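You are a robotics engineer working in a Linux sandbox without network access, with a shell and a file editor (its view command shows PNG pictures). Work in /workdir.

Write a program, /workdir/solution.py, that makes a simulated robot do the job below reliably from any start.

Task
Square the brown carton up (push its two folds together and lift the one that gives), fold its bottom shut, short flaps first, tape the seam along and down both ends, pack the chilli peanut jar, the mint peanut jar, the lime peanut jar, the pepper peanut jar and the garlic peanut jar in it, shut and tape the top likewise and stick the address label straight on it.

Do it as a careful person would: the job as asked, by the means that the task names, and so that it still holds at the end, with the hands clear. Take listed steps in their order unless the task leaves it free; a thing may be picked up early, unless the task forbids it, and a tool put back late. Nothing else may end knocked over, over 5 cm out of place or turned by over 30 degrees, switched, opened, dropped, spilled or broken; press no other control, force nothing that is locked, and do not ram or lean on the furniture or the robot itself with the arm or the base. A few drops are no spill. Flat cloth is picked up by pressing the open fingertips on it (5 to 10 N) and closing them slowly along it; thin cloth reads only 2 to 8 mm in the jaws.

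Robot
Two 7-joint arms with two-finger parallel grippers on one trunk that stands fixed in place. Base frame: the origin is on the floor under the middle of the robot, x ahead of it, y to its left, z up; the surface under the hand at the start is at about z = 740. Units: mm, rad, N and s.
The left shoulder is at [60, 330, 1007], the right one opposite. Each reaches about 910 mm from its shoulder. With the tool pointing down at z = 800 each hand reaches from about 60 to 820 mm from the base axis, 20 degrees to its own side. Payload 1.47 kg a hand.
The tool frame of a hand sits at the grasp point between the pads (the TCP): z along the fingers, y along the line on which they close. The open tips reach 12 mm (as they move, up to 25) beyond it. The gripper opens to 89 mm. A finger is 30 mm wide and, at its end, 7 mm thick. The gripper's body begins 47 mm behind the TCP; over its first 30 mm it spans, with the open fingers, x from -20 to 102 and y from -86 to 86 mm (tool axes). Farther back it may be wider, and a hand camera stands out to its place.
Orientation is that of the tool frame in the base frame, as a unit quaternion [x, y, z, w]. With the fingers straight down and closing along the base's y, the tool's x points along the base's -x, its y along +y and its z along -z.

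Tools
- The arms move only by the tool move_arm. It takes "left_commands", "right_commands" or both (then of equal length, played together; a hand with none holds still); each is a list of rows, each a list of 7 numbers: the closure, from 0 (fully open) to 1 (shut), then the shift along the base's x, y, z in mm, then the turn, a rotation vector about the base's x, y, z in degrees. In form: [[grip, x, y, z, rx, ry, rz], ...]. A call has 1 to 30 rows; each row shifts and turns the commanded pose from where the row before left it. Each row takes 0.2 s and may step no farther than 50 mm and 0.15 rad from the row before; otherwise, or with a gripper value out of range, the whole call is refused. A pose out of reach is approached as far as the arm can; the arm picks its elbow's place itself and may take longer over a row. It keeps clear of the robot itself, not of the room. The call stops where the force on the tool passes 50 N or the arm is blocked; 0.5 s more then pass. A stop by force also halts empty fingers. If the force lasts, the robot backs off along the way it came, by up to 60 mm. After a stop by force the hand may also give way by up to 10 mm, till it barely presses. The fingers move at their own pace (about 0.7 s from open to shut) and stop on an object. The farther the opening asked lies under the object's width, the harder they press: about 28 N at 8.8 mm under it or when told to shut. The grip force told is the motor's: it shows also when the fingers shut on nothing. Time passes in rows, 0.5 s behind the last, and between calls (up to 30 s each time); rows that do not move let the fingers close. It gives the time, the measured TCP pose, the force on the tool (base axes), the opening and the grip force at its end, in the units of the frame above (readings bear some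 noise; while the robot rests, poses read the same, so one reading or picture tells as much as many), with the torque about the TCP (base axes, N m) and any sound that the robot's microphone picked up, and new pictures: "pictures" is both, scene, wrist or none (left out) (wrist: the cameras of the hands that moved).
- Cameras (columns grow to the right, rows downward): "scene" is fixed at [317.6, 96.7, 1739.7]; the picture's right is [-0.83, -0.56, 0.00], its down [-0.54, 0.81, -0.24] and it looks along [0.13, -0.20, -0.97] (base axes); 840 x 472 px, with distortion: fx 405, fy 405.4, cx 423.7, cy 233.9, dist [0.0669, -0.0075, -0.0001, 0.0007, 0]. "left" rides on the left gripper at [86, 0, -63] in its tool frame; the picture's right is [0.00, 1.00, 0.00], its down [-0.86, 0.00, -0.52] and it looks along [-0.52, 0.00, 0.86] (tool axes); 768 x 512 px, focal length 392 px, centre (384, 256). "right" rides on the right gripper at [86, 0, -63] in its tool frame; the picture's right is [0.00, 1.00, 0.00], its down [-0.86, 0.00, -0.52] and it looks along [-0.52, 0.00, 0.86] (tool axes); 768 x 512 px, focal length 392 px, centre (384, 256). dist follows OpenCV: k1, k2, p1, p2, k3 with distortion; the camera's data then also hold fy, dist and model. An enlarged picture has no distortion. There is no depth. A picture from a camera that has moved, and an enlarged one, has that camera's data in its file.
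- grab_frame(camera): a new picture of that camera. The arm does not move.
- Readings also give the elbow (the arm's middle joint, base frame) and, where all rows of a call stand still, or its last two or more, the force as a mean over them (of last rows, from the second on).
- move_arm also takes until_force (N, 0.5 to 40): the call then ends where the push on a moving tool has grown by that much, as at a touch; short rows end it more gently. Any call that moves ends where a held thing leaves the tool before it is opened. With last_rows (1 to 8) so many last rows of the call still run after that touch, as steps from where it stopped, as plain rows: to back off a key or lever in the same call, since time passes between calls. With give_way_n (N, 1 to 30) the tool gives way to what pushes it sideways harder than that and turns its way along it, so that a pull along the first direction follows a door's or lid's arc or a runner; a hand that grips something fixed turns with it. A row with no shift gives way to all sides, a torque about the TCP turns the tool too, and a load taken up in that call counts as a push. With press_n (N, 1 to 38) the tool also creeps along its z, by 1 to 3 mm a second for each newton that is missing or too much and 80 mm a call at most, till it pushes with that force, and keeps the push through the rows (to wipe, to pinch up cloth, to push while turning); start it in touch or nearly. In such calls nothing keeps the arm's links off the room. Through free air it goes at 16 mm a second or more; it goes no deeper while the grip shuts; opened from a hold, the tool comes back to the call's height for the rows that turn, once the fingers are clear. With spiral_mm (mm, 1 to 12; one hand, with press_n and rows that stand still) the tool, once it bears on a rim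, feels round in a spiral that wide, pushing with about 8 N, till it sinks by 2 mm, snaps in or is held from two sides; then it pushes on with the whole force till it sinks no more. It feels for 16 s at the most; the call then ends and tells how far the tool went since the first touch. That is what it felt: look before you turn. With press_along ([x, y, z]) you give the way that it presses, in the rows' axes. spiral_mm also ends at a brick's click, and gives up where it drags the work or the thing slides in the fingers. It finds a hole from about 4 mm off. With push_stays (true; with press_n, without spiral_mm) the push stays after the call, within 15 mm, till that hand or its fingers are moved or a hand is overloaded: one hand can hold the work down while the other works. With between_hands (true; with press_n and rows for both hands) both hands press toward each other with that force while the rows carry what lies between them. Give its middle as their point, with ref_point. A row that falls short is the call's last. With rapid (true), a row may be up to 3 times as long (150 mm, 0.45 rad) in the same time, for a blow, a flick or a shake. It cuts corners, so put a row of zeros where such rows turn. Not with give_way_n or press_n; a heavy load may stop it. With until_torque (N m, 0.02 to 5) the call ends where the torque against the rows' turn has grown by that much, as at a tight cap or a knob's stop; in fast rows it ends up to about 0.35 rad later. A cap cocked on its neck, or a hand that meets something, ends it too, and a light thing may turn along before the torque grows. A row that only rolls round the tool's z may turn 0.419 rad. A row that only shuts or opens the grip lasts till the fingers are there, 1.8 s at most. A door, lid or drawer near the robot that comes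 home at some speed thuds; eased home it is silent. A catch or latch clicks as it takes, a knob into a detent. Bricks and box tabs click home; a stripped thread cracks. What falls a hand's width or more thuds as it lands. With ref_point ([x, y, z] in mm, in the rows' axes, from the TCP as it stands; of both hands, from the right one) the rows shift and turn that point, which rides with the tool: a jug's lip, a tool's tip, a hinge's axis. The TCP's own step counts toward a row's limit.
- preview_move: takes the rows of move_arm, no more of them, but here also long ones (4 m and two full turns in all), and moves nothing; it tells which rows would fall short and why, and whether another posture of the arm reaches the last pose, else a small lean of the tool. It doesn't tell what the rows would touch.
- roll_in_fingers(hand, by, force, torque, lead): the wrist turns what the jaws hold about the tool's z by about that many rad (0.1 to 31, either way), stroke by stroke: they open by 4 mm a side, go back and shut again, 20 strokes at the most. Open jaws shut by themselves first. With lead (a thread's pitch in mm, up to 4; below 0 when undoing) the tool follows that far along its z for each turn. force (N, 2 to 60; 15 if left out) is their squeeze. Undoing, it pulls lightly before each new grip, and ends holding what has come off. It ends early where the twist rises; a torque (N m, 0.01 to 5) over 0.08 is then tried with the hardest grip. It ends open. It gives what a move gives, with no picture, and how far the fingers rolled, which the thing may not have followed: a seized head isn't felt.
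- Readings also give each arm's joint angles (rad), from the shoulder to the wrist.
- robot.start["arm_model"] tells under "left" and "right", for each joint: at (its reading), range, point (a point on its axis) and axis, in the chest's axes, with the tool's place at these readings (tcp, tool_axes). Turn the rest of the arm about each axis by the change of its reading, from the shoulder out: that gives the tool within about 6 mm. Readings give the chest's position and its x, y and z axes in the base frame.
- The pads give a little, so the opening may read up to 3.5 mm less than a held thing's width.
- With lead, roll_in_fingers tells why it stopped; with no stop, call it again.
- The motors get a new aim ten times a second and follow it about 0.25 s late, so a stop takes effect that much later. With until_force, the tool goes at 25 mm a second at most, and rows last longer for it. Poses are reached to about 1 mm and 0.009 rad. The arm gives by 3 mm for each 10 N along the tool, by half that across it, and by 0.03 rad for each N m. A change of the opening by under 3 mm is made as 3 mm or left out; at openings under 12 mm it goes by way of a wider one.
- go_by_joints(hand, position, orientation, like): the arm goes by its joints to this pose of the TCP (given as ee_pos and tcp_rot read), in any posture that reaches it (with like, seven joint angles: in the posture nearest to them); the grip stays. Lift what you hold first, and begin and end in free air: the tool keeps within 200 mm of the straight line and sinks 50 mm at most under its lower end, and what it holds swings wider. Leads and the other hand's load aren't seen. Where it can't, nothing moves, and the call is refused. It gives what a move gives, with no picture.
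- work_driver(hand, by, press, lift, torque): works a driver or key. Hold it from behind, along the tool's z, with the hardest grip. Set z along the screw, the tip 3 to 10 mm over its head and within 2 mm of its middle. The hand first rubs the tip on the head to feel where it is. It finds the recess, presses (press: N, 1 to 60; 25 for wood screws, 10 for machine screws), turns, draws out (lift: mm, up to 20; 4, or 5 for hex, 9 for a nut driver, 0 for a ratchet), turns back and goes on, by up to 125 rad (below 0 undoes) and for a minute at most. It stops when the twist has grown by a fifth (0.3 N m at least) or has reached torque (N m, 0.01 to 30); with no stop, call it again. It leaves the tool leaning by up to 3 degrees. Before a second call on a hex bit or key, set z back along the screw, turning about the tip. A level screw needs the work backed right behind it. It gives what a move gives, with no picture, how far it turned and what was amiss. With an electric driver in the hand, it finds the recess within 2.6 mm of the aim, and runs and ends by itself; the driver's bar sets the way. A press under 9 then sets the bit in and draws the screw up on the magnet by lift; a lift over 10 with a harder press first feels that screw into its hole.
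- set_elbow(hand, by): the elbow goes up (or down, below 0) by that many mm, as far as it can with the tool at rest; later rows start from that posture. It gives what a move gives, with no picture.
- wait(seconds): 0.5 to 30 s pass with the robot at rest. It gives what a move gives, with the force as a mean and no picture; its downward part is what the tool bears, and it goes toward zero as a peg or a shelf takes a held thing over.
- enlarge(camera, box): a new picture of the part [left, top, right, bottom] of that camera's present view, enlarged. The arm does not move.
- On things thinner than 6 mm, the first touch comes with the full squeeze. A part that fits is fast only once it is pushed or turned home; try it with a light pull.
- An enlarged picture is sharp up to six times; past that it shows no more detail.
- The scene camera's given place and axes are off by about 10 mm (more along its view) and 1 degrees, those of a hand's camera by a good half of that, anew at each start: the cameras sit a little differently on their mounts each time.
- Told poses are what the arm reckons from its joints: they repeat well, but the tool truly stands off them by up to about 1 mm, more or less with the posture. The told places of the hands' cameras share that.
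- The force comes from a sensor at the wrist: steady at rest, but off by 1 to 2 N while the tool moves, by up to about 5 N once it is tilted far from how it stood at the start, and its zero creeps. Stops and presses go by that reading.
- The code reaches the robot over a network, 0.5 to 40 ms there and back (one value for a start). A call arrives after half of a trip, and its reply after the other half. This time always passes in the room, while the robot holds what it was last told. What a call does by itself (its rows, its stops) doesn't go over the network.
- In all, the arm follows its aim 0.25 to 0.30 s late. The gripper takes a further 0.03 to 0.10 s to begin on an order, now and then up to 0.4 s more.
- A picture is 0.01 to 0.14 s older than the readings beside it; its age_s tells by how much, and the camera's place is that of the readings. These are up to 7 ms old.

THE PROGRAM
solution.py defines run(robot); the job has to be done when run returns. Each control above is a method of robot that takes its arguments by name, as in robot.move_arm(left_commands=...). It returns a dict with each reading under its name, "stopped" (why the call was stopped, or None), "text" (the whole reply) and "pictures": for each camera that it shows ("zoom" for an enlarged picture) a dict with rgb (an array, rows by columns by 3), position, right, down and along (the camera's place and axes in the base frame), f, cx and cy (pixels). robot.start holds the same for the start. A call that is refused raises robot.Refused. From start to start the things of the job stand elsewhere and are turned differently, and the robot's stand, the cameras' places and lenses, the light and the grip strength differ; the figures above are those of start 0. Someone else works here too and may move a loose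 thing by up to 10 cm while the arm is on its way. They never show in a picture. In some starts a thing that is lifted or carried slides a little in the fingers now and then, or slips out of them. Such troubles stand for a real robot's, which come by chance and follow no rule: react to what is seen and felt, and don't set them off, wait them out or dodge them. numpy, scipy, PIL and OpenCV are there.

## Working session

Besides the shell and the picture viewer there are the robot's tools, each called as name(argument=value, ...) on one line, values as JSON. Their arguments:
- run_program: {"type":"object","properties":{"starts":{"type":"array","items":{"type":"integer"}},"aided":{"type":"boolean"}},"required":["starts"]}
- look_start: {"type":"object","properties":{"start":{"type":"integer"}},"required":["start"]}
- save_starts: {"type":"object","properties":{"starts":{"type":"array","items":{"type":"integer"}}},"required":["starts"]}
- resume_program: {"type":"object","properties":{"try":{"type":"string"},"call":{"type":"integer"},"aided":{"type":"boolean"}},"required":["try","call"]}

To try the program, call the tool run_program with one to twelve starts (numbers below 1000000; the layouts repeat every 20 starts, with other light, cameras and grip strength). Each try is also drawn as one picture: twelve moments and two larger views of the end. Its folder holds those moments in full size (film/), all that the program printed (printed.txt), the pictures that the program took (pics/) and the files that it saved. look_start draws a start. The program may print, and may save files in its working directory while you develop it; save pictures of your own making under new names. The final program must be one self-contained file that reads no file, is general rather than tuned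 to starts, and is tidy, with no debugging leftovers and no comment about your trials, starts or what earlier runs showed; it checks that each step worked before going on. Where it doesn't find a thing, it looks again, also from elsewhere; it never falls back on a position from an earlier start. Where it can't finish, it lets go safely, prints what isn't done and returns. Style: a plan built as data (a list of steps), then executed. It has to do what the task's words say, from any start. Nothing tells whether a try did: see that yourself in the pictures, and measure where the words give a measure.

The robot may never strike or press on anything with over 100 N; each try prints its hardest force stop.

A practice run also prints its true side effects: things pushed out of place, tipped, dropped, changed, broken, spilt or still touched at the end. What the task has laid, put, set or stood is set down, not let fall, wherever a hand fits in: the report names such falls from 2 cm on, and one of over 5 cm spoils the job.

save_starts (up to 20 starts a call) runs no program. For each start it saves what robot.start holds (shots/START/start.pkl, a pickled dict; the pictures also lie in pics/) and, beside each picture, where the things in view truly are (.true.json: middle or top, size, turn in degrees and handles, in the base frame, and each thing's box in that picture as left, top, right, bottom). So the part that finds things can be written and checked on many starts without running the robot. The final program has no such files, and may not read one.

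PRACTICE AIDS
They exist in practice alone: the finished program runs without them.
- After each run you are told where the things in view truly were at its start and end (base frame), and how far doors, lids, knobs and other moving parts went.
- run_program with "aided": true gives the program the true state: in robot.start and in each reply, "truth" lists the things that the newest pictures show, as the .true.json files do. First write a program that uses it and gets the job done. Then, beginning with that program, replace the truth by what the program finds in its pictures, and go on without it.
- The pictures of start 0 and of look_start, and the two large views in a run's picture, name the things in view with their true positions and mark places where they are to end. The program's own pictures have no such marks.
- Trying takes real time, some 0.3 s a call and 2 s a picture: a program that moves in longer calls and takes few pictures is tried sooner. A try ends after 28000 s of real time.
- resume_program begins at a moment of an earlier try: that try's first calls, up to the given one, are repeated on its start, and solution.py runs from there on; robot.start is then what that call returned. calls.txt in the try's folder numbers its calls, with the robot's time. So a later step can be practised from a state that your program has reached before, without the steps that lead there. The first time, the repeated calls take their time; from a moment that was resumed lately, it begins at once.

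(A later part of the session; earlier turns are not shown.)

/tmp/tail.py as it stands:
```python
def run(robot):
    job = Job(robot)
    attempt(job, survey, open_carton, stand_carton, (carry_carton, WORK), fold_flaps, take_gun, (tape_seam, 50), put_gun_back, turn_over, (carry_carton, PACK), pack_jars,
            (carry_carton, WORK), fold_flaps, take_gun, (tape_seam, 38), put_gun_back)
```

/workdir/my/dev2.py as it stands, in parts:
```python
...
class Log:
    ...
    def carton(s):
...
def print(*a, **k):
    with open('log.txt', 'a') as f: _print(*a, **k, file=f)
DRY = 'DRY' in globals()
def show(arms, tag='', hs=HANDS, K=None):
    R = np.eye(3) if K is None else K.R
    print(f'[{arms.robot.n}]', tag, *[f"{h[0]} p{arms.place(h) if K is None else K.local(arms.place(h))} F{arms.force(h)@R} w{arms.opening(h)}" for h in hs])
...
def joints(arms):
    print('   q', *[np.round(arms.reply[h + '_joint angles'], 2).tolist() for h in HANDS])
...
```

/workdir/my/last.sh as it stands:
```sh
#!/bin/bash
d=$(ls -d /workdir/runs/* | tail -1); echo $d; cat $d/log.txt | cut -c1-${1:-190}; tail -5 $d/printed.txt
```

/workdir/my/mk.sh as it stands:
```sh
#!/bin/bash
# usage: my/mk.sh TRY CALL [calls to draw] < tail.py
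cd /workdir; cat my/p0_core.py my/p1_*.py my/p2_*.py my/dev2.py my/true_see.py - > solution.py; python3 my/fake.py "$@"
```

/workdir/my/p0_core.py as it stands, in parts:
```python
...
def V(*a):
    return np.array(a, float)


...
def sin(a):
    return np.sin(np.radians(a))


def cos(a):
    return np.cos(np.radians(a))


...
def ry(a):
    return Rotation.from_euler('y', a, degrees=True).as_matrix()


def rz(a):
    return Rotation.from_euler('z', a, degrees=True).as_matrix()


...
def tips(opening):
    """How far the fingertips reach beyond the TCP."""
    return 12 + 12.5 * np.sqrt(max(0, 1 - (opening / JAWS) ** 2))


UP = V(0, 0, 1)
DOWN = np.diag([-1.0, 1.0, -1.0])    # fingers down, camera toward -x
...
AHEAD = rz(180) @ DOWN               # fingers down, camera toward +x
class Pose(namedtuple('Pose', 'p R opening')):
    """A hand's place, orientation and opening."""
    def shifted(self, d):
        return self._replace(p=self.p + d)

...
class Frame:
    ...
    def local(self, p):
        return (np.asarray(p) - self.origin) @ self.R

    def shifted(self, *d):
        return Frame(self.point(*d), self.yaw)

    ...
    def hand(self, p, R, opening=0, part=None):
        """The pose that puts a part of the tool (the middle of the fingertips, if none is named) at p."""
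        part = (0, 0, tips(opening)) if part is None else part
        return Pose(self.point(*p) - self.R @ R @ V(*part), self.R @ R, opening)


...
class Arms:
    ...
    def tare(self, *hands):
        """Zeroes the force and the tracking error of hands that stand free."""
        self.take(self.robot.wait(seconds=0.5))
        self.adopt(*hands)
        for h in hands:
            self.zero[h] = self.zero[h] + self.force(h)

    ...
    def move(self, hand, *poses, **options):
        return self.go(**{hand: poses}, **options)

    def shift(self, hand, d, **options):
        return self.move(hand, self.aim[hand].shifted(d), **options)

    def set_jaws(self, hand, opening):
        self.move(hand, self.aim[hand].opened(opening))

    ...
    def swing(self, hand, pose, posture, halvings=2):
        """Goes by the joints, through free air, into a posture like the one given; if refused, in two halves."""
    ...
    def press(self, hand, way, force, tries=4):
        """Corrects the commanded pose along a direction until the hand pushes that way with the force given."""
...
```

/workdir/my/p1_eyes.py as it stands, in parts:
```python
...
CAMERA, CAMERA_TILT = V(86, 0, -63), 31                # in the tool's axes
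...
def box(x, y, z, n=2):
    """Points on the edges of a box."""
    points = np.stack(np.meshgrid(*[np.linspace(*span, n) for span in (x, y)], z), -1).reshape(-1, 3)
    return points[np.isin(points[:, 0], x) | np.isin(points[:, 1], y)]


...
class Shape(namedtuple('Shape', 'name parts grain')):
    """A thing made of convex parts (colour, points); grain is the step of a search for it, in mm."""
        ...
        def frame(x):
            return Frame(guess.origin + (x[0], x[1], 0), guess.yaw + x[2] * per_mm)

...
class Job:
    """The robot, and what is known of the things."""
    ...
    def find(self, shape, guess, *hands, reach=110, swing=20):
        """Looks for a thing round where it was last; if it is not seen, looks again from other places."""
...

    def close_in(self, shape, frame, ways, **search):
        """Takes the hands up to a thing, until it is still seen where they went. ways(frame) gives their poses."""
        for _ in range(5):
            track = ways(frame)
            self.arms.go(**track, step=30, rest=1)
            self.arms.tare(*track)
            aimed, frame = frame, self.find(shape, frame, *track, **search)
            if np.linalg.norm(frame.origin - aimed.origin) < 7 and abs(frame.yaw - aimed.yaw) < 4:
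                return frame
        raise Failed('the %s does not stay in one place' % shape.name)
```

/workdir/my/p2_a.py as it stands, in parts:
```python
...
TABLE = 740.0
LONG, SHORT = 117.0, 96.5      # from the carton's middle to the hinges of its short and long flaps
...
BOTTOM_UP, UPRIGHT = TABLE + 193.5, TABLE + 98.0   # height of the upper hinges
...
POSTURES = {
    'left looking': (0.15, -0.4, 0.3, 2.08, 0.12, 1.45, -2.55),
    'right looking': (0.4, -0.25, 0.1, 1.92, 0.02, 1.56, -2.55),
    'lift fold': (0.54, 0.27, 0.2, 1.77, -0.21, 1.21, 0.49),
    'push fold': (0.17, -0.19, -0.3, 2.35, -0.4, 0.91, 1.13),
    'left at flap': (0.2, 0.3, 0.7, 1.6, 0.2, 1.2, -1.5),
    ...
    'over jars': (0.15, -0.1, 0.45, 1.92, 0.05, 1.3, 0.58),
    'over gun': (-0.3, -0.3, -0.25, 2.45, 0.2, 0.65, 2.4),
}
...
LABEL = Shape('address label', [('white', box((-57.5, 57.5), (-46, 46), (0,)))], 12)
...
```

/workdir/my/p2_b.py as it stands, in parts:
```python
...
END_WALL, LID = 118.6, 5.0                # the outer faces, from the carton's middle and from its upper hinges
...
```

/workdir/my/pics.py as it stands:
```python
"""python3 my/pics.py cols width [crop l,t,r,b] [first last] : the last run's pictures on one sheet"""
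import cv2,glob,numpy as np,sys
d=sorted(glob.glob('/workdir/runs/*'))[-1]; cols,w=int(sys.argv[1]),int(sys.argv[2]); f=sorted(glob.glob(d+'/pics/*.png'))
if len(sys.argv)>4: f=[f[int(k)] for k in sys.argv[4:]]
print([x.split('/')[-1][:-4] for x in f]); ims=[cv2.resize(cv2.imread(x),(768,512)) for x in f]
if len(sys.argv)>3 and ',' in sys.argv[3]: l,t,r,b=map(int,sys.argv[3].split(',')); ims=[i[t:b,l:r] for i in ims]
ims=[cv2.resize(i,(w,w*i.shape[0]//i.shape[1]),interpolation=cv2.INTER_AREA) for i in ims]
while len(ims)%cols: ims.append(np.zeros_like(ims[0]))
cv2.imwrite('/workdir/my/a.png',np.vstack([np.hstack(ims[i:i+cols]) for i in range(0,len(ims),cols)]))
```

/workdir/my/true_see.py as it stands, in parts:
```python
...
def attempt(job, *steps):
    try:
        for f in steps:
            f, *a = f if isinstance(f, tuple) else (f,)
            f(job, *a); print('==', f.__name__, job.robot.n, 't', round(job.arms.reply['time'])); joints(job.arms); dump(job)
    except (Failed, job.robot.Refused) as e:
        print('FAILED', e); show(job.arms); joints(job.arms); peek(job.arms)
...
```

```bash
cd /workdir; cat > my/p2_d.py <<'E'
# ---------------------------------------------------------------- the label
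# The label's own axes, from its middle: x along it, away from the end that overhangs the feeder.

PANEL, PINCH = 38.0, 20.0     # the label bends in thirds; the fingertips end this far from the first bend
LEVEL = V((0, 0, 1), (1, 0, 0), (0, 1, 0))    # fingers along x, closing vertically, camera toward +y
SHUT_CARTON = Shape('shut carton', [('brown', box((-LONG - 2, LONG + 2), (-SHORT - 2, SHORT + 2), (TABLE - UPRIGHT, LID), 5))], 20)


def bent(slopes):
    """The label's middle line, from the fingertips to its far end at (57, 0, 0), when its thirds slope down so."""
    steps = [length * V(cos(a), 0, -sin(a)) for length, a in zip((PINCH, PANEL, PANEL), slopes)]
    return V(1.5 * PANEL, 0, 0) - np.cumsum([V(0, 0, 0)] + steps[::-1], 0)[::-1]


def holding_label(frame, slopes, skew, shift=(0, 0, 0), opening=0):
    return frame.hand(bent(slopes)[0] + shift, ry(slopes[0]) @ rz(skew) @ LEVEL, opening)


def eye_on(target, distance, yaw, pitch):
    """The pose from which a hand's camera looks at the target, along the yaw and by the pitch off the vertical."""
    R = rz(yaw) @ ry(CAMERA_TILT - pitch) @ DOWN
    return Pose(target - R @ (CAMERA + distance * V(-sin(CAMERA_TILT), 0, cos(CAMERA_TILT))), R, 0)


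def take_label(job):
    """Pinches the label's free end and peels it off the feeder. Returns the hand's skew to the label."""
    arms, peel = job.arms, (20, 0, 0)

    def best_skew(label):
        def room(skew):
            pose = holding_label(label, peel, skew, (-25, 0, 0))
            axis = job.carton.local(pose.p - np.outer(range(50, 250, 10), pose.R[:, 2]))
            return np.linalg.norm(np.maximum(np.abs(axis[:, :2]) - (LONG, SHORT), 0), axis=1).min()

        return max(range(0, -41, -4), key=lambda skew: min(room(skew), 65))

    def ready(label):
        return dict(left=[holding_label(label, peel, best_skew(label), (-35, 0, 80), 36)],
                    right=[eye_on(label.origin, 270, 70, 48)])

    poses = ready(job.label)
    arms.swing('right', poses['right'][0], POSTURES['at feeder'])
    arms.set_jaws('left', 36)
    arms.swing('left', poses['left'][0].shifted(50 * UP), POSTURES['with label'])
    label = job.close_in(LABEL, job.label, ready, eyes=['right'])
    job.skew = best_skew(label)
    print('skew', job.skew)
    arms.move('left', *[holding_label(label, peel, job.skew, shift, 36) for shift in ((-40, 0, 30), (-35, 0, 0))], step=15)
    arms.move('left', holding_label(label, peel, job.skew, (-2, 0, 0), 36), step=8, rest=1); snap(job, 'at', label)
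    arms.set_jaws('left', 0); snap(job, 'shut', label)
    arms.move('left', holding_label(label, (20, 20, 20), job.skew, (0, 0, 12)), step=5)
    arms.move('left', holding_label(label, (20, 20, 20), job.skew, (-10, 0, 90)), step=20, rest=1); snap(job, 'up', label)
E
python3 - <<'E'
p='/workdir/my/p2_a.py'; s=open(p).read()
s=s.replace("""    'over gun':""","""    'with label': (0.55, 0.45, 0.2, 2.2, 0.8, -0.75, 1.2),
    'at feeder': (0.4, 0.45, 0.0, 1.55, 0.4, 0.9, 2.0),
    'over label': (0.4, 0.2, 0.0, 1.7, 0.0, 1.3, 0.1),
    'over gun':""")
open(p,'w').write(s)
p='/workdir/my/p1_eyes.py'; s=open(p).read()
s=s.replace("def close_in(self, shape, frame, ways, **search):","def close_in(self, shape, frame, ways, eyes=None, **search):").replace("self.find(shape, frame, *track, **search)","self.find(shape, frame, *(eyes or track), **search)")
open(p,'w').write(s)
E
cat >> my/dev2.py <<'E'
def snap(job, tag, K):
    if DRY: return
    job.robot.grab_frame(camera='right'); show(job.arms, tag, K=K); t = job.robot.truth['address label']; print('    ', K.local(t['centre']), round(t['yaw'] - K.yaw + 90, 1), {k: v for k, v in t.items() if k not in ('name','centre','size','yaw','box')})
E
cat > /tmp/t.py <<E
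def looks(job):
    arms = job.arms
    K = job.carton.shifted(0, -47, LID)
    def lay(slopes, shift=(0,0,0), opening=0): return holding_label(K, slopes, job.skew, shift, opening)
    arms.swing('right', eye_on(K.origin + (0, 0, 20), 260, K.yaw + 100, 62), (-0.3, 0.0, 0.0, 2.4, 0.6, 0.8, 1.8)); joints(arms)
    arms.move('left', lay((20, 36, 40), (0, 0, 45)), step=25, turn=5); joints(arms)
    arms.move('left', lay((20, 36, 40), (0, 0, 12)), step=15, rest=1); arms.tare('left'); snap(job, 'over', K); joints(arms)
    for p in ((20, 36, 40), (23, 28, 24), (26, 18, 9), (30, 8, 0)):
        arms.move('left', lay(p), step=4, turn=2, rest=1); snap(job, str(p), K)
    joints(arms)
def run(robot):
    state = $(cat runs/065_start3/job_120.txt)
    job = Job(robot, state=state)
    if DRY: FAKE.extra = {'carton':((513,-147,791),(119,99,52),rz(-42.5))}
    attempt(job, take_label, looks)
E
my/mk.sh 065_start3 367 < /tmp/t.py; cat /tmp/dry/log.txt
```

```text
call 3 swing left: pair -71; sink -14
call 9: left feeder -1.0 link 8 row 0
call 19: left carton 0.0 link 8 row 2
dry ok 19 calls 28 s {'left': array([ 0.7,  0.6,  0.3,  2.3,  0.5, -0.8,  1.2]), 'right': array([-0.1, -0.6,  0. ,  2.6,  0.6,  0.9,  1.7])}
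skew 0
== take_label 11 t 16
   q [0.63, 0.54, 0.16, 2.12, 1.02, -0.98, 1.08] [0.44, 0.55, -0.0, 1.38, 0.25, 1.01, 2.25]
   q [0.63, 0.54, 0.16, 2.12, 1.02, -0.98, 1.08] [-0.12, -0.58, 0.0, 2.65, 0.63, 0.92, 1.66]
   q [0.71, 0.46, 0.37, 2.31, 0.43, -0.9, 1.24] [-0.12, -0.58, 0.0, 2.65, 0.63, 0.92, 1.66]
   q [0.71, 0.56, 0.36, 2.3, 0.39, -0.98, 1.26] [-0.12, -0.58, 0.0, 2.65, 0.63, 0.92, 1.66]
   q [0.73, 0.55, 0.35, 2.31, 0.47, -0.83, 1.22] [-0.12, -0.58, 0.0, 2.65, 0.63, 0.92, 1.66]
== looks 19 t 28
   q [0.73, 0.55, 0.35, 2.31, 0.47, -0.83, 1.22] [-0.12, -0.58, 0.0, 2.65, 0.63, 0.92, 1.66]
```

```bash
cd /workdir; python3 - <<'E'
p='/workdir/my/p2_d.py'; s=open(p).read()
s=s.replace("""    arms.swing('right', poses['right'][0], POSTURES['at feeder'])
    arms.set_jaws('left', 36)
    arms.swing('left', poses['left'][0].shifted(50 * UP), POSTURES['with label'])
""","""    arms.shift('left', 40 * UP)
    arms.swing('left', poses['left'][0].shifted(70 * UP), POSTURES['with label'])
    arms.swing('right', poses['right'][0], POSTURES['at feeder'])
""")
open(p,'w').write(s)
E
my/mk.sh 065_start3 367 < /tmp/t.py
```

```text
call 2 swing left: sink -1
call 9: left feeder -1.0 link 8 row 0
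call 19: left carton 0.0 link 8 row 2
dry ok 19 calls 29 s {'left': array([ 0.7,  0.6,  0.3,  2.3,  0.5, -0.8,  1.2]), 'right': array([-0.1, -0.6,  0. ,  2.6,  0.6,  0.9,  1.7])}
```

resume_program(try="065_start3", call=367, aided=true)

```text
start 3: the program ran to its end; ended at 719 s after 27 calls; force stops 0; side effects: parcel label is still touched; picture: runs/068_start3/film.png
truly, at the start (base frame, mm): brown carton middle [448.0, -147.0, 742.0], turned -100.0 degrees; chilli peanut jar middle [373.0, 166.0, 788.0], turned -99.0 degrees; brown carton inside top [404.0, -139.0, 838.0], turned -100.0 degrees; mint peanut jar middle [419.0, 74.0, 788.0], turned -90.0 degrees; lime peanut jar middle [465.0, 166.0, 788.0], turned -81.0 degrees; pepper peanut jar middle [511.0, 74.0, 788.0], turned -99.0 degrees; garlic peanut jar middle [557.0, 166.0, 788.0], turned -90.0 degrees; address label middle [683.0, 87.0, 815.0], turned -87.0 degrees; brown carton left bottom flap middle [358.0, -110.0, 749.0], turned to 0.0 degrees (shut 90.0, open 0.0); brown carton left wall middle [452.0, -127.0, 749.0], turned to 2.0 degrees (shut 90.0, open 0.0); brown carton front bottom flap middle [351.0, -129.0, 742.0], turned to 0.0 degrees (shut 90.0, open 0.0); brown carton left top flap middle [545.0, -144.0, 749.0], turned to 0.0 degrees (shut 90.0, open 0.0); brown carton front top flap middle [545.0, -164.0, 742.0], turned to 0.0 degrees (shut 90.0, open 0.0); brown carton back bottom flap middle [317.0, -316.0, 752.0], turned to 0.0 degrees (shut 90.0, open 0.0); jar board middle [465.0, 120.0, 745.0], turned -90.0 degrees; brown carton back wall middle [414.0, -333.0, 752.0], turned to 178.0 degrees (shut 90.0, open 0.0)
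truly, at the end (base frame, mm): brown carton middle [449.0, -221.0, 792.0], turned 137.0 degrees; address label middle [483.0, -186.0, 856.0], turned -133.0 degrees; brown carton right top flap middle [462.0, -100.0, 839.0], turned to 90.0 degrees (shut 90.0, open 0.0); brown carton front top flap middle [481.0, -186.0, 843.0], turned to 90.2 degrees (shut 90.0, open 0.0); brown carton right wall middle [426.0, -69.0, 792.0], turned to 88.1 degrees (shut 90.0, open 0.0); brown carton back top flap middle [542.0, -110.0, 843.0], turned to 90.2 degrees (shut 90.0, open 0.0); brown carton right bottom flap middle [462.0, -100.0, 745.0], turned to 89.8 degrees (shut 90.0, open 0.0); brown carton left top flap middle [561.0, -196.0, 839.0], turned to 90.0 degrees (shut 90.0, open 0.0); brown carton front bottom flap middle [481.0, -186.0, 742.0], turned to 90.0 degrees (shut 90.0, open 0.0); brown carton back wall middle [575.0, -75.0, 792.0], turned to 91.9 degrees (shut 90.0, open 0.0); brown carton left wall middle [598.0, -227.0, 792.0], turned to 88.1 degrees (shut 90.0, open 0.0); jar board middle [465.0, 120.0, 745.0], turned -90.0 degrees; red tape gun middle [500.0, -543.0, 769.0], turned -14.0 degrees; label feeder middle [709.0, 89.0, 777.0], turned -87.0 degrees; leaflet middle [833.0, -225.0, 873.0], turned -88.0 degrees
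truly, parts that move: brown carton left bottom flap turns from 90 (shut) to 0 (open) degrees: 0 at the start, 0 to 0 on the way, 0 at the end; brown carton left wall turns from 90 (shut) to 0 (open) degrees: 2 at the start, 2 to 88.1 on the way, 88.1 at the end; brown carton front bottom flap turns from 90 (shut) to 0 (open) degrees: 0 at the start, 0 to 90 on the way, 90 at the end; brown carton left top flap turns from 90 (shut) to 0 (open) degrees: 0 at the start, 0 to 90 on the way, 90 at the end; brown carton front top flap turns from 90 (shut) to 0 (open) degrees: 0 at the start, 0 to 90.2 on the way, 90.2 at the end; brown carton back bottom flap turns from 90 (shut) to 0 (open) degrees: 0 at the start, 0 to 0 on the way, 0 at the end; brown carton back wall turns from 90 (shut) to 0 (open) degrees: 178 at the start, 91.9 to 178 on the way, 91.9 at the end; brown carton right top flap turns from 90 (shut) to 0 (open) degrees: 90 at the start, 90 to 90 on the way, 90 at the end
```

```bash
cd /workdir; my/last.sh; python3 my/pics.py 3 450 160,60,610,400
```

```text
/workdir/runs/068_start3
[6] see address label [683.1  87.9 815. ] 3.5 fit 0.88 moved 1 err [0.1 0.9 0. ] 0.5 0.4s
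skew 0
[9] at l p[-62.4   0.3  14.7] F[-0.1  0.3  0.2] w36.1 r p[-41.  -94.3 145.4] F[0.1 0.1 0. ] w0.0
     [-0.1 -0.9  0. ] -0.5 {'tilt': 0, 'foot_top_z': [814.0, 816.0]}
[11] shut l p[-62.    0.4  15.6] F[0.5 0.5 1.4] w0.5 r p[-41.  -94.3 145.4] F[-0.  0.  0.] w0.0
     [ 0.9 -1.   7. ] -0.5 {'tilt': 0, 'foot_top_z': [815.0, 828.0]}
[14] up l p[-66.7  -0.7 131.3] F[ 0.2 -0.1 -0. ] w0.5 r p[-41.  -94.3 145.3] F[-0.1  0.1  0.2] w0.0
     [-12.2  -2.2  99. ] -0.5 {'tilt': 35, 'foot_top_z': [884.0, 944.0]}
== take_label 14 t 705
   q [0.62, 0.55, 0.17, 2.1, 1.04, -0.99, 1.06] [0.44, 0.54, 0.0, 1.39, 0.24, 1.01, 2.25]
   q [0.62, 0.55, 0.17, 2.1, 1.04, -0.99, 1.06] [-0.13, -0.58, 0.0, 2.65, 0.63, 0.92, 1.66]
   q [0.7, 0.46, 0.39, 2.31, 0.45, -0.91, 1.22] [-0.13, -0.58, 0.0, 2.65, 0.63, 0.92, 1.66]
[19] over l p[-44.6  -0.1  74.1] F[0. 0. 0.] w0.5 r p[  21.3 -121.6  132.6] F[0.1 0.  0.2] w0.0
     [10.4 -1.7 41. ] -0.5 {'tilt': 35, 'foot_top_z': [855.0, 914.0]}
   q [0.69, 0.56, 0.38, 2.3, 0.39, -0.99, 1.25] [-0.13, -0.58, 0.0, 2.65, 0.63, 0.92, 1.66]
[21] (20, 36, 40) l p[-44.3   0.1  61.9] F[0.1 0.2 0.1] w0.5 r p[  21.3 -121.6  132.6] F[-0.1  0.1  0. ] w0.0
     [11.8 -1.8 30. ] -0.5 {'tilt': 34, 'foot_top_z': [845.0, 902.0]}
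[23] (23, 28, 24) l p[-52.1   0.1  50.5] F[ 0.2  0.5 -0.3] w0.5 r p[  21.3 -121.6  132.6] F[-0.2  0.   0. ] w0.0
     [ 7.5 -1.6 25. ] -0.5 {'tilt': 25, 'foot_top_z': [845.0, 891.0]}
[25] (26, 18, 9) l p[-56.2   0.   37.1] F[0.4 0.1 0.2] w0.5 r p[  21.3 -121.6  132.6] F[ 0.  -0.   0.6] w0.0
     [ 4.7 -1.5 18. ] -0.5 {'tilt': 16, 'foot_top_z': [845.0, 877.0]}
[27] (30, 8, 0) l p[-56.6  -0.5  27.6] F[-0.1  0.3  0.2] w0.5 r p[  21.3 -121.6  132.6] F[-0.   0.   0.3] w0.0
     [ 4.  -2.2 13. ] -0.5 {'tilt': 1, 'foot_top_z': [845.0, 867.0]}
   q [0.7, 0.56, 0.38, 2.31, 0.48, -0.83, 1.2] [-0.13, -0.58, 0.0, 2.65, 0.63, 0.92, 1.66]
== looks 27 t 719
   q [0.7, 0.56, 0.38, 2.31, 0.48, -0.83, 1.2] [-0.13, -0.58, 0.0, 2.65, 0.63, 0.92, 1.66]
['424_right', '427_right', '429_right', '432_right', '437_right', '439_right', '441_right', '443_right', '445_right']
```

View /workdir/my/a.png

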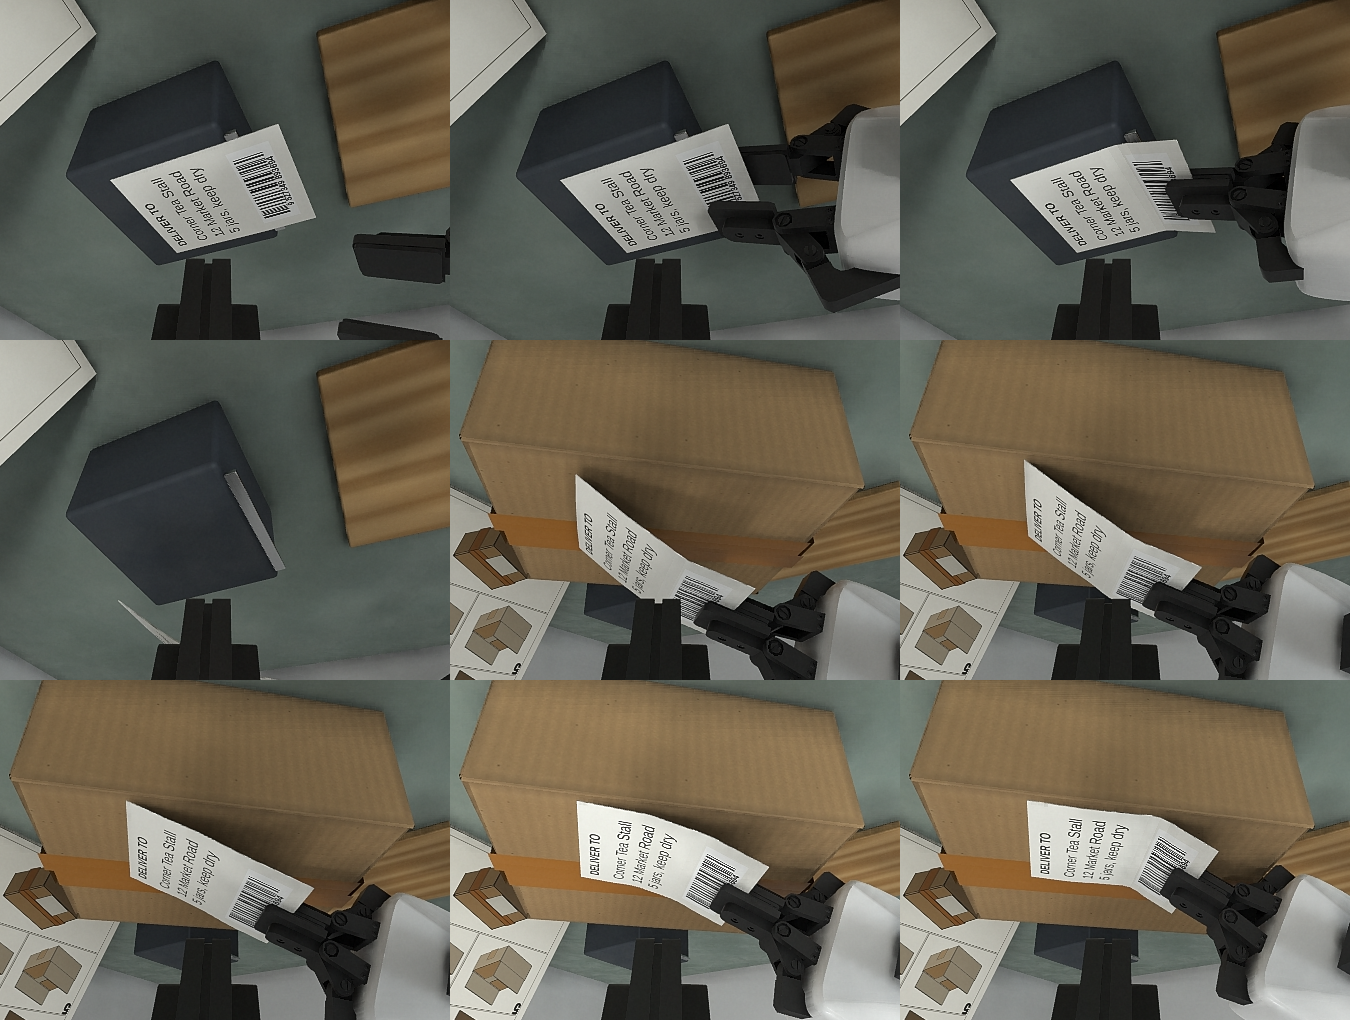

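```bash
cd /workdir; cat > /tmp/t.py <<E
def looks(job):
    arms = job.arms
    K = job.carton.shifted(0, -47, LID)
    def lay(slopes, shift=(0,0,0), opening=0): return holding_label(K, slopes, job.skew, shift, opening)
    def dab(x, y, z): return K.hand((x, y, z), AHEAD)
    def tell(tag):
        job.robot.grab_frame(camera='right'); job.robot.grab_frame(camera='left'); show(arms, tag, K=K); t = job.robot.truth['address label']; print('    ', K.local(t['centre']), round(t['yaw'] - K.yaw + 90, 1), {k: v for k, v in t.items() if k not in ('name','centre','size','yaw','box')}) if not DRY else 0
    if DRY: tell = print
    arms.swing('right', dab(70, 0, 120), POSTURES['over label']); joints(arms)
    arms.move('right', dab(38, 0, 12), step=20); arms.tare('right')
    arms.move('right', dab(38, 0, -6), step=3, until_force=6); arms.press('right', -UP, 8); tell('pressed')
    z = K.local(arms.aim['right'].p)[2] - tips(0); print(z)
    arms.move('left', lay((30, 8, 0), (0, 0, 3), 14)); tell('opened')
    for x in (-8, -16, -26, -40):
        arms.move('left', lay((30, 8, 0), (x, 0, 3), 14), step=4, rest=1); tell('back')
    arms.move('left', lay((30, 8, 0), (-80, 0, 50), 14), step=20)
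    arms.move('right', dab(0, 0, z), dab(-45, 0, z), step=6, rest=1); tell('rubbed')
    arms.move('right', dab(-45, 0, 20), dab(0, 0, 110), step=20, rest=1); tell('off')
    job.robot.carton() if not DRY else 0
def run(robot):
    state = $(cat runs/068_start3/job_27.txt)
    job = Job(robot, state=state)
    if DRY: FAKE.extra = {'carton':((513,-147,791),(119,99,52),rz(-42.5))}
    attempt(job, looks)
E
my/mk.sh 068_start3 393 < /tmp/t.py; grep ' q ' /tmp/dry/log.txt
```

```text
call 4: right carton -6.0 link 8 row 5
call 5: right carton -9.0 link 8 row 0
call 6: right carton -12.0 link 8 row 0
call 7: right carton -16.0 link 8 row 0
call 8: right carton -19.0 link 8 row 0
call 15: right carton -19.0 link 8 row 0; pair 13.0 links (8, 7) row 14
dry ok 16 calls 24 s {'left': array([ 0.7,  0.2,  0.5,  2.6,  0.6, -0.8,  1.3]), 'right': array([ 0.3, -0.1,  0.1,  2.1,  0. ,  1.1,  1.1])}
   q [0.7, 0.56, 0.38, 2.31, 0.48, -0.83, 1.2] [0.21, 0.03, -0.0, 1.94, 0.0, 1.17, 0.95]
   q [0.68, 0.24, 0.47, 2.61, 0.56, -0.81, 1.27] [0.29, -0.08, 0.05, 2.1, 0.0, 1.12, 1.08]
```

resume_program(try="068_start3", call=393, aided=true)

```text
start 3: the program ran to its end; ended at 743 s after 31 calls; force stops 0; side effects: none; picture: runs/069_start3/film.png
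truly, at the start (base frame, mm): brown carton middle [448.0, -147.0, 742.0], turned -100.0 degrees; chilli peanut jar middle [373.0, 166.0, 788.0], turned -99.0 degrees; brown carton inside top [404.0, -139.0, 838.0], turned -100.0 degrees; mint peanut jar middle [419.0, 74.0, 788.0], turned -90.0 degrees; lime peanut jar middle [465.0, 166.0, 788.0], turned -81.0 degrees; pepper peanut jar middle [511.0, 74.0, 788.0], turned -99.0 degrees; garlic peanut jar middle [557.0, 166.0, 788.0], turned -90.0 degrees; address label middle [683.0, 87.0, 815.0], turned -87.0 degrees; brown carton left bottom flap middle [358.0, -110.0, 749.0], turned to 0.0 degrees (shut 90.0, open 0.0); brown carton left wall middle [452.0, -127.0, 749.0], turned to 2.0 degrees (shut 90.0, open 0.0); brown carton front bottom flap middle [351.0, -129.0, 742.0], turned to 0.0 degrees (shut 90.0, open 0.0); brown carton left top flap middle [545.0, -144.0, 749.0], turned to 0.0 degrees (shut 90.0, open 0.0); brown carton front top flap middle [545.0, -164.0, 742.0], turned to 0.0 degrees (shut 90.0, open 0.0); brown carton back bottom flap middle [317.0, -316.0, 752.0], turned to 0.0 degrees (shut 90.0, open 0.0); jar board middle [465.0, 120.0, 745.0], turned -90.0 degrees; brown carton back wall middle [414.0, -333.0, 752.0], turned to 178.0 degrees (shut 90.0, open 0.0)
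truly, at the end (base frame, mm): brown carton middle [448.0, -221.0, 792.0], turned 137.0 degrees; address label middle [481.0, -184.0, 845.0], turned -133.0 degrees; brown carton right top flap middle [462.0, -100.0, 839.0], turned to 89.9 degrees (shut 90.0, open 0.0); brown carton front top flap middle [481.0, -186.0, 843.0], turned to 90.1 degrees (shut 90.0, open 0.0); brown carton right wall middle [425.0, -69.0, 792.0], turned to 88.1 degrees (shut 90.0, open 0.0); brown carton back top flap middle [542.0, -110.0, 843.0], turned to 90.1 degrees (shut 90.0, open 0.0); brown carton left wall middle [597.0, -227.0, 792.0], turned to 88.1 degrees (shut 90.0, open 0.0); brown carton back wall middle [574.0, -74.0, 792.0], turned to 91.9 degrees (shut 90.0, open 0.0); jar board middle [465.0, 120.0, 745.0], turned -90.0 degrees; leaflet middle [833.0, -225.0, 873.0], turned -88.0 degrees; label feeder middle [709.0, 89.0, 777.0], turned -87.0 degrees; red tape gun middle [500.0, -543.0, 769.0], turned -14.0 degrees
truly, parts that move: brown carton left bottom flap turns from 90 (shut) to 0 (open) degrees: 0 at the start, 0 to 0 on the way, 0 at the end; brown carton left wall turns from 90 (shut) to 0 (open) degrees: 2 at the start, 2 to 88.1 on the way, 88.1 at the end; brown carton front bottom flap turns from 90 (shut) to 0 (open) degrees: 0 at the start, 0 to 0 on the way, 0 at the end; brown carton left top flap turns from 90 (shut) to 0 (open) degrees: 0 at the start, 0 to 90 on the way, 89.9 at the end; brown carton front top flap turns from 90 (shut) to 0 (open) degrees: 0 at the start, 0 to 90.2 on the way, 90.1 at the end; brown carton back bottom flap turns from 90 (shut) to 0 (open) degrees: 0 at the start, 0 to 0 on the way, 0 at the end; brown carton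 back wall turns from 90 (shut) to 0 (open) degrees: 178 at the start, 91.9 to 178 on the way, 91.9 at the end; brown carton right top flap turns from 90 (shut) to 0 (open) degrees: 90 at the start, 89.9 to 90 on the way, 89.9 at the end
```

```bash
cd /workdir; my/last.sh; python3 my/pics.py 4 380 84,60,684,460
```

```text
/workdir/runs/069_start3
   q [0.7, 0.56, 0.38, 2.31, 0.48, -0.83, 1.2] [0.16, 0.04, 0.06, 1.94, -0.0, 1.17, 0.95]
   [4 move_arm] stopped in row 6 (right hand): touch
[9] pressed l p[-57.2  -0.4  27. ] F[-0.5 -0.6 -1.4] w0.5 r p[37.8  0.7 26.3] F[-2.  -3.2  8.3] w0.0
     [ 4.  -2.2 12. ] -0.5 {'tilt': 3, 'foot_top_z': [845.0, 866.0]}
-2.231999999999971
[12] opened l p[-57.2   0.1  29.7] F[-0.1  0.3 -0.2] w14.0 r p[37.8  0.7 26.3] F[-1.7 -3.   8.4] w0.0
     [ 2.5 -2.1 10. ] -0.5 {'tilt': 3, 'foot_top_z': [845.0, 862.0]}
[15] back l p[-64.5  -0.1  29.9] F[0.1 0.2 0. ] w14.0 r p[37.8  0.7 26.3] F[-1.9 -3.1  8.2] w0.0
     [ 2.5 -2.1  9. ] -0.5 {'tilt': 3, 'foot_top_z': [845.0, 859.0]}
[18] back l p[-72.7   0.1  29.6] F[ 0.5  0.2 -0.1] w14.0 r p[37.8  0.7 26.3] F[-2.1 -3.   8.2] w0.0
     [ 1.1 -2.   3. ] -0.5 {'tilt': 3, 'foot_top_z': [845.0, 847.0]}
[21] back l p[-83.    0.1  29.3] F[0.1 0.4 0. ] w14.0 r p[37.8  0.7 26.3] F[-1.8 -3.   8. ] w0.0
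     [ 1.1 -2.   3. ] -0.5 {'tilt': 3, 'foot_top_z': [845.0, 847.0]}
[24] back l p[-97.2  -0.5  29.4] F[ 0.2 -0.1  0.2] w14.0 r p[37.8  0.7 26.3] F[-1.9 -2.8  8. ] w0.0
     [ 1.1 -2.   3. ] -0.5 {'tilt': 3, 'foot_top_z': [845.0, 847.0]}
[28] rubbed l p[-137.7    0.3   76.5] F[ 0.2  0.2 -0.5] w14.0 r p[-41.6   0.8  26.4] F[ 3.8 -0.1  7. ] w0.0
     [ 1.1 -2.   2. ] -0.5 {'tilt': 0, 'foot_top_z': [845.0, 845.0]}
[31] off l p[-137.6    0.3   76.5] F[ 0.4  0.1 -0.5] w14.0 r p[  0.5  -0.5 134.4] F[-0.2 -0.1 -0. ] w0.0
     [ 1.1 -2.   2. ] -0.5 {'tilt': 0, 'foot_top_z': [845.0, 845.0]}
   [31] carton [448, -221, 792] yaw 137 tilt 90  Bt=90 Ft=90 Lt=90 Rt=90 Bw=92 Lw=88 Rw=88
== looks 31 t 743
   q [0.67, 0.24, 0.47, 2.62, 0.55, -0.82, 1.28] [0.22, -0.08, 0.11, 2.1, 0.01, 1.12, 1.07]
['454_right', '455_left', '457_right', '458_left', '460_right', '461_left', '463_right', '464_left', '466_right', '467_left', '469_right', '470_left', '473_right', '474_left', '476_right', '477_left']
```

View /workdir/my/a.png

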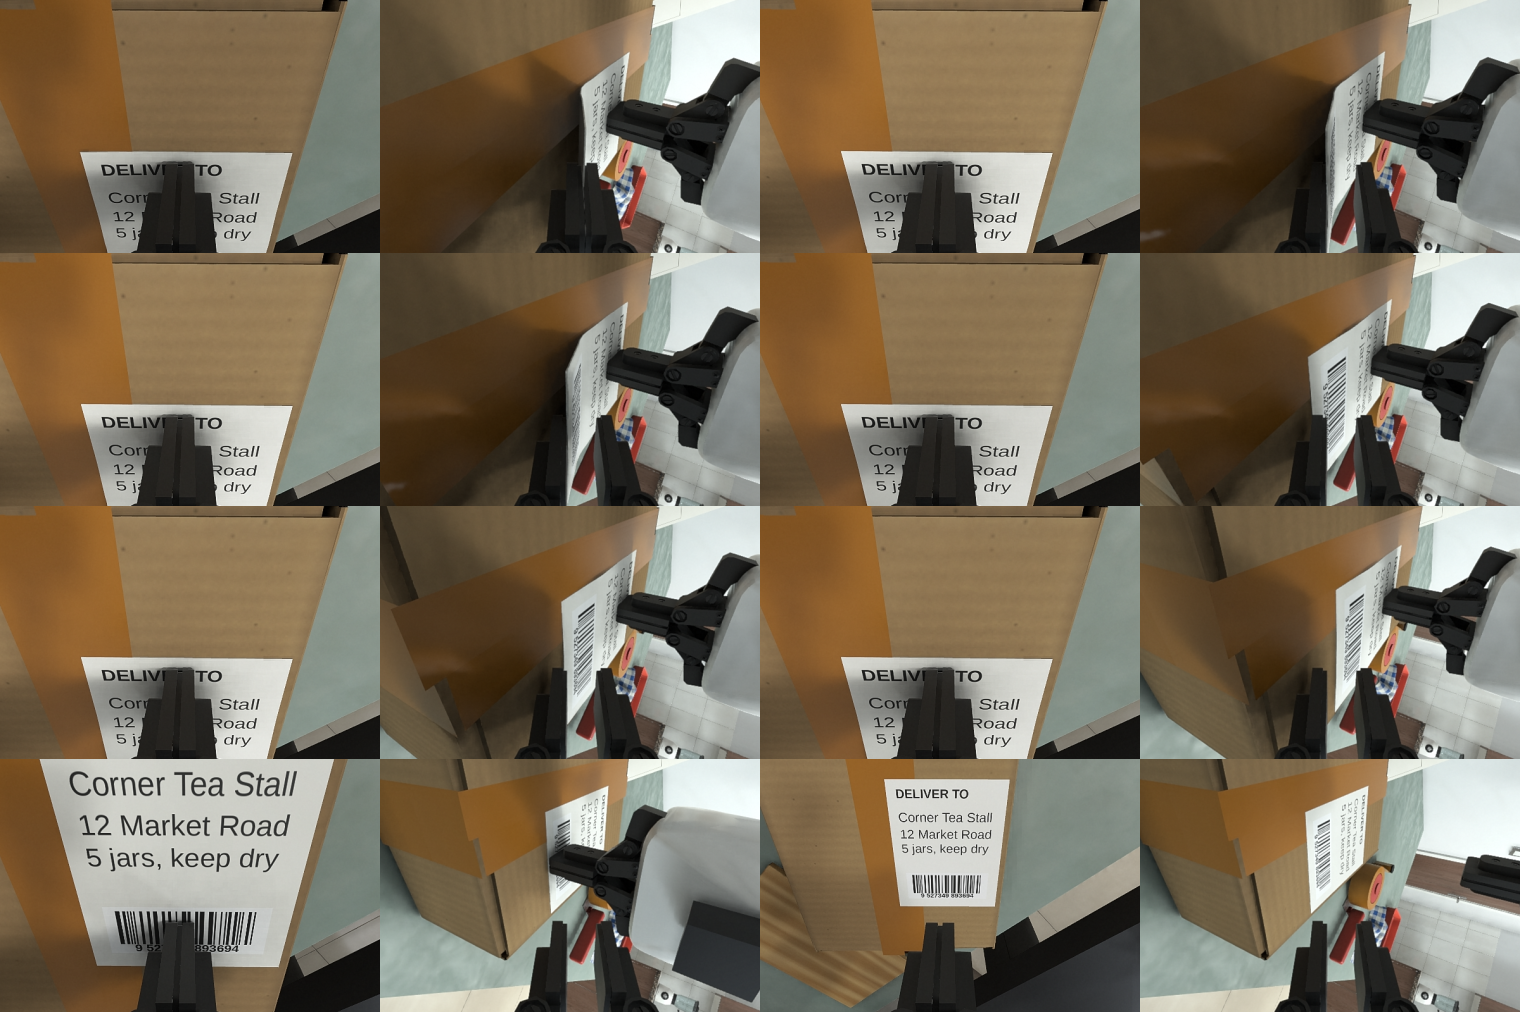

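```bash
cd /workdir; for d in runs/*; do if grep -qs "slipped\|held thing left\|thud" $d/log.txt; then echo "== $d"; grep -B2 -A2 "has slipped\|held thing left\|thud" $d/log.txt | cut -c1-210 | head -12; fi; done | tail -70
```

```text
== runs/016_start15
up r p[ 636.9 -300.3  945.4] F[-0.9  0.3  3.3] T[-11.  36.  12.] w23.1
   inside [430.0, -128.0, 842.0] yaw -90.0  Bb=0 Fb=0 Lb=0 Bt=0 Ft=0 Lt=0 Rt=0 Bw=178 Lw=2 Rw=2 | gun [545.0, -313.0, 837.0] yaw 166.0 tilt 91 h [[600.0, -328.0, 913.0]]
   [24 move_arm] stopped in row 6 (right hand): the held thing left the tool; the commanded pose is now the measured one
phi -20 free r p[ 520.7 -300.3  973.9] F[0.7 0.2 1.4] T[-17.   8.   9.] w0.0
z 735.0
== runs/029_start15
spread l p[ 372.8 -135.5  970.4] F[-37.    0.6  25.6] T[-12. -37.  34.] w54.3 r p[ 489.8 -132.5  982.6] F[34.9 -3.7 31.9] T[-82. 288. 120.] w69.3
   carton [494.0, -16.0, 893.0] yaw -175.0 tilt 90 inside [499.0, -112.0, 938.0] yaw -175.0  Bb=0 Fb=-0 Lb=81 Rb=32 Rt=0 Bw=91 Lw=89 Rw=89
   [18 move_arm] stopped in row 3 (left hand): the held thing left the tool; the commanded pose is now the measured one
STOP l p[ 368.8 -113.2 1029.6] F[-0.1 -1.4  0.5] T[14.  3. 14.] w51.3 r p[ 476.8 -123.7  971.8] F[1.7 0.4 5.9] T[-25.  44.   4.] w72.9
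   carton [485.0, -9.0, 895.0] yaw -178.0 tilt 90 inside [485.0, -106.0, 939.0] yaw -178.0  Bb=-1 Fb=-0 Lb=87 Rb=25 Bt=1 Bw=92 Lw=88 Rw=88
== runs/031_start15
lifted l p[ 398.1 -106.7  963.1] F[1.4 0.2 8.7] T[10.  2.  2.] w44.4 r p[ 463.1 -551.8  825.8] F[-0.1  0.5 -4.1] T[-15.  24.   1.] w21.9
   carton [436.0, 0.0, 886.0] yaw -166.0 tilt 90 inside [459.0, -94.0, 931.0] yaw -166.0  Bb=88 Fb=90 Lb=90 Rb=90 Bt=3 Bw=92 Rw=88 | gun [507.0, -535.0, 821.0] yaw 0.0 tilt 5 h [[414.0, -552.0, 829.0]]
   [6 move_arm] stopped in row 5 (right hand): the held thing left the tool; the commanded pose is now the measured one
== runs/037_start15
   carton [436.0, -4.0, 886.0] yaw -166.0 tilt 90 inside [459.0, -98.0, 931.0] yaw -166.0  Bb=90 Fb=90 Lb=90 Rb=90 Rt=0 Bw=92 Rw=88 | gun [518.0, -83.0, 1098.0] yaw 13.0 tilt 90 h [[487.0, -91.0, 1188.0]]
   carton [436.0, -4.0, 886.0] yaw -166.0 tilt 90 inside [459.0, -98.0, 931.0] yaw -166.0  Bb=90 Fb=90 Lb=90 Rb=90 Rt=0 Bw=92 Rw=88 | gun [518.0, -83.0, 1098.0] yaw 13.0 tilt 90 h [[487.0, -91.0, 1188.0]]
   [12 move_arm] stopped in row 5 (left hand): the held thing left the tool; the commanded pose is now the measured one
STOP l p[ 391.  -106.1  964.7] F[ 0.  -0.2  1. ] T[13.  1.  3.] w43.5 r p[ 489.   -80.7 1153.6] F[ 0.7  0.  -0.6] T[-17.  15.   7.] w21.9
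   carton [435.0, -1.0, 886.0] yaw -166.0 tilt 90 inside [458.0, -95.0, 931.0] yaw -166.0  Bb=90 Fb=90 Lb=90 Rb=90 Rt=0 Bw=92 Rw=88 | gun [517.0, -82.0, 1098.0] yaw 15.0 tilt 90 h [[486.0, -90.0, 1188.0]]
== runs/038_start15
dragged F [-1.2  0.3 12.1] T [ 7. 41.  8.] w 21.9 left [-3.9 -0.8  7.1]
   carton [445.0, -29.0, 885.0] yaw -162.0 tilt 91 inside [476.0, -121.0, 929.0] yaw -162.0  Bb=90 Fb=90 Lb=90 Rb=90 Bw=92 Lw=88 Rw=88 | gun [576.0, -79.0, 1096.0] yaw 24.0 tilt 89 h [[547.0, -94.0, 1186.0]]
   [3 move_arm] stopped in row 1 (left hand): the held thing left the tool; the commanded pose is now the measured one
left aside F [0.3 0.2 4.7] T [-10.  13.  10.] w 21.9 left [-5.  -3.4 33.5]
   carton [440.0, -15.0, 886.0] yaw -162.0 tilt 90 inside [471.0, -106.0, 931.0] yaw -162.0  Bb=90 Fb=90 Lb=90 Rb=90 Ft=0 Lw=88 Rw=88 | gun [576.0, -79.0, 1098.0] yaw 27.0 tilt 90 h [[547.0, -95.0, 1187.0]]
== runs/061_start16
[35] gripped l p[465.3 162.8 813.6] F[ 0.  -0.1  0.3] w51.4
[36] lifted l p[465.6 163.3 833.9] F[ 0.3  0.  -1.3] w51.4
   [37 move_arm] heard: thud | stopped in row 9 (left hand): the held thing left the tool
FAILED the lime jar has slipped
[37]  l p[ 460.2  137.5 1018.2] F[ 0.1 -0.4 -0.2] w0.0 r p[ 474.3 -369.7 1038.2] F[-0.1 -0.1 -0. ] w55.9
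   q [0.34, 0.1, 0.17, 1.75, -0.1, 1.54, -0.31] [-0.12, -0.32, -0.0, 2.19, 0.07, 1.14, -0.51]
```

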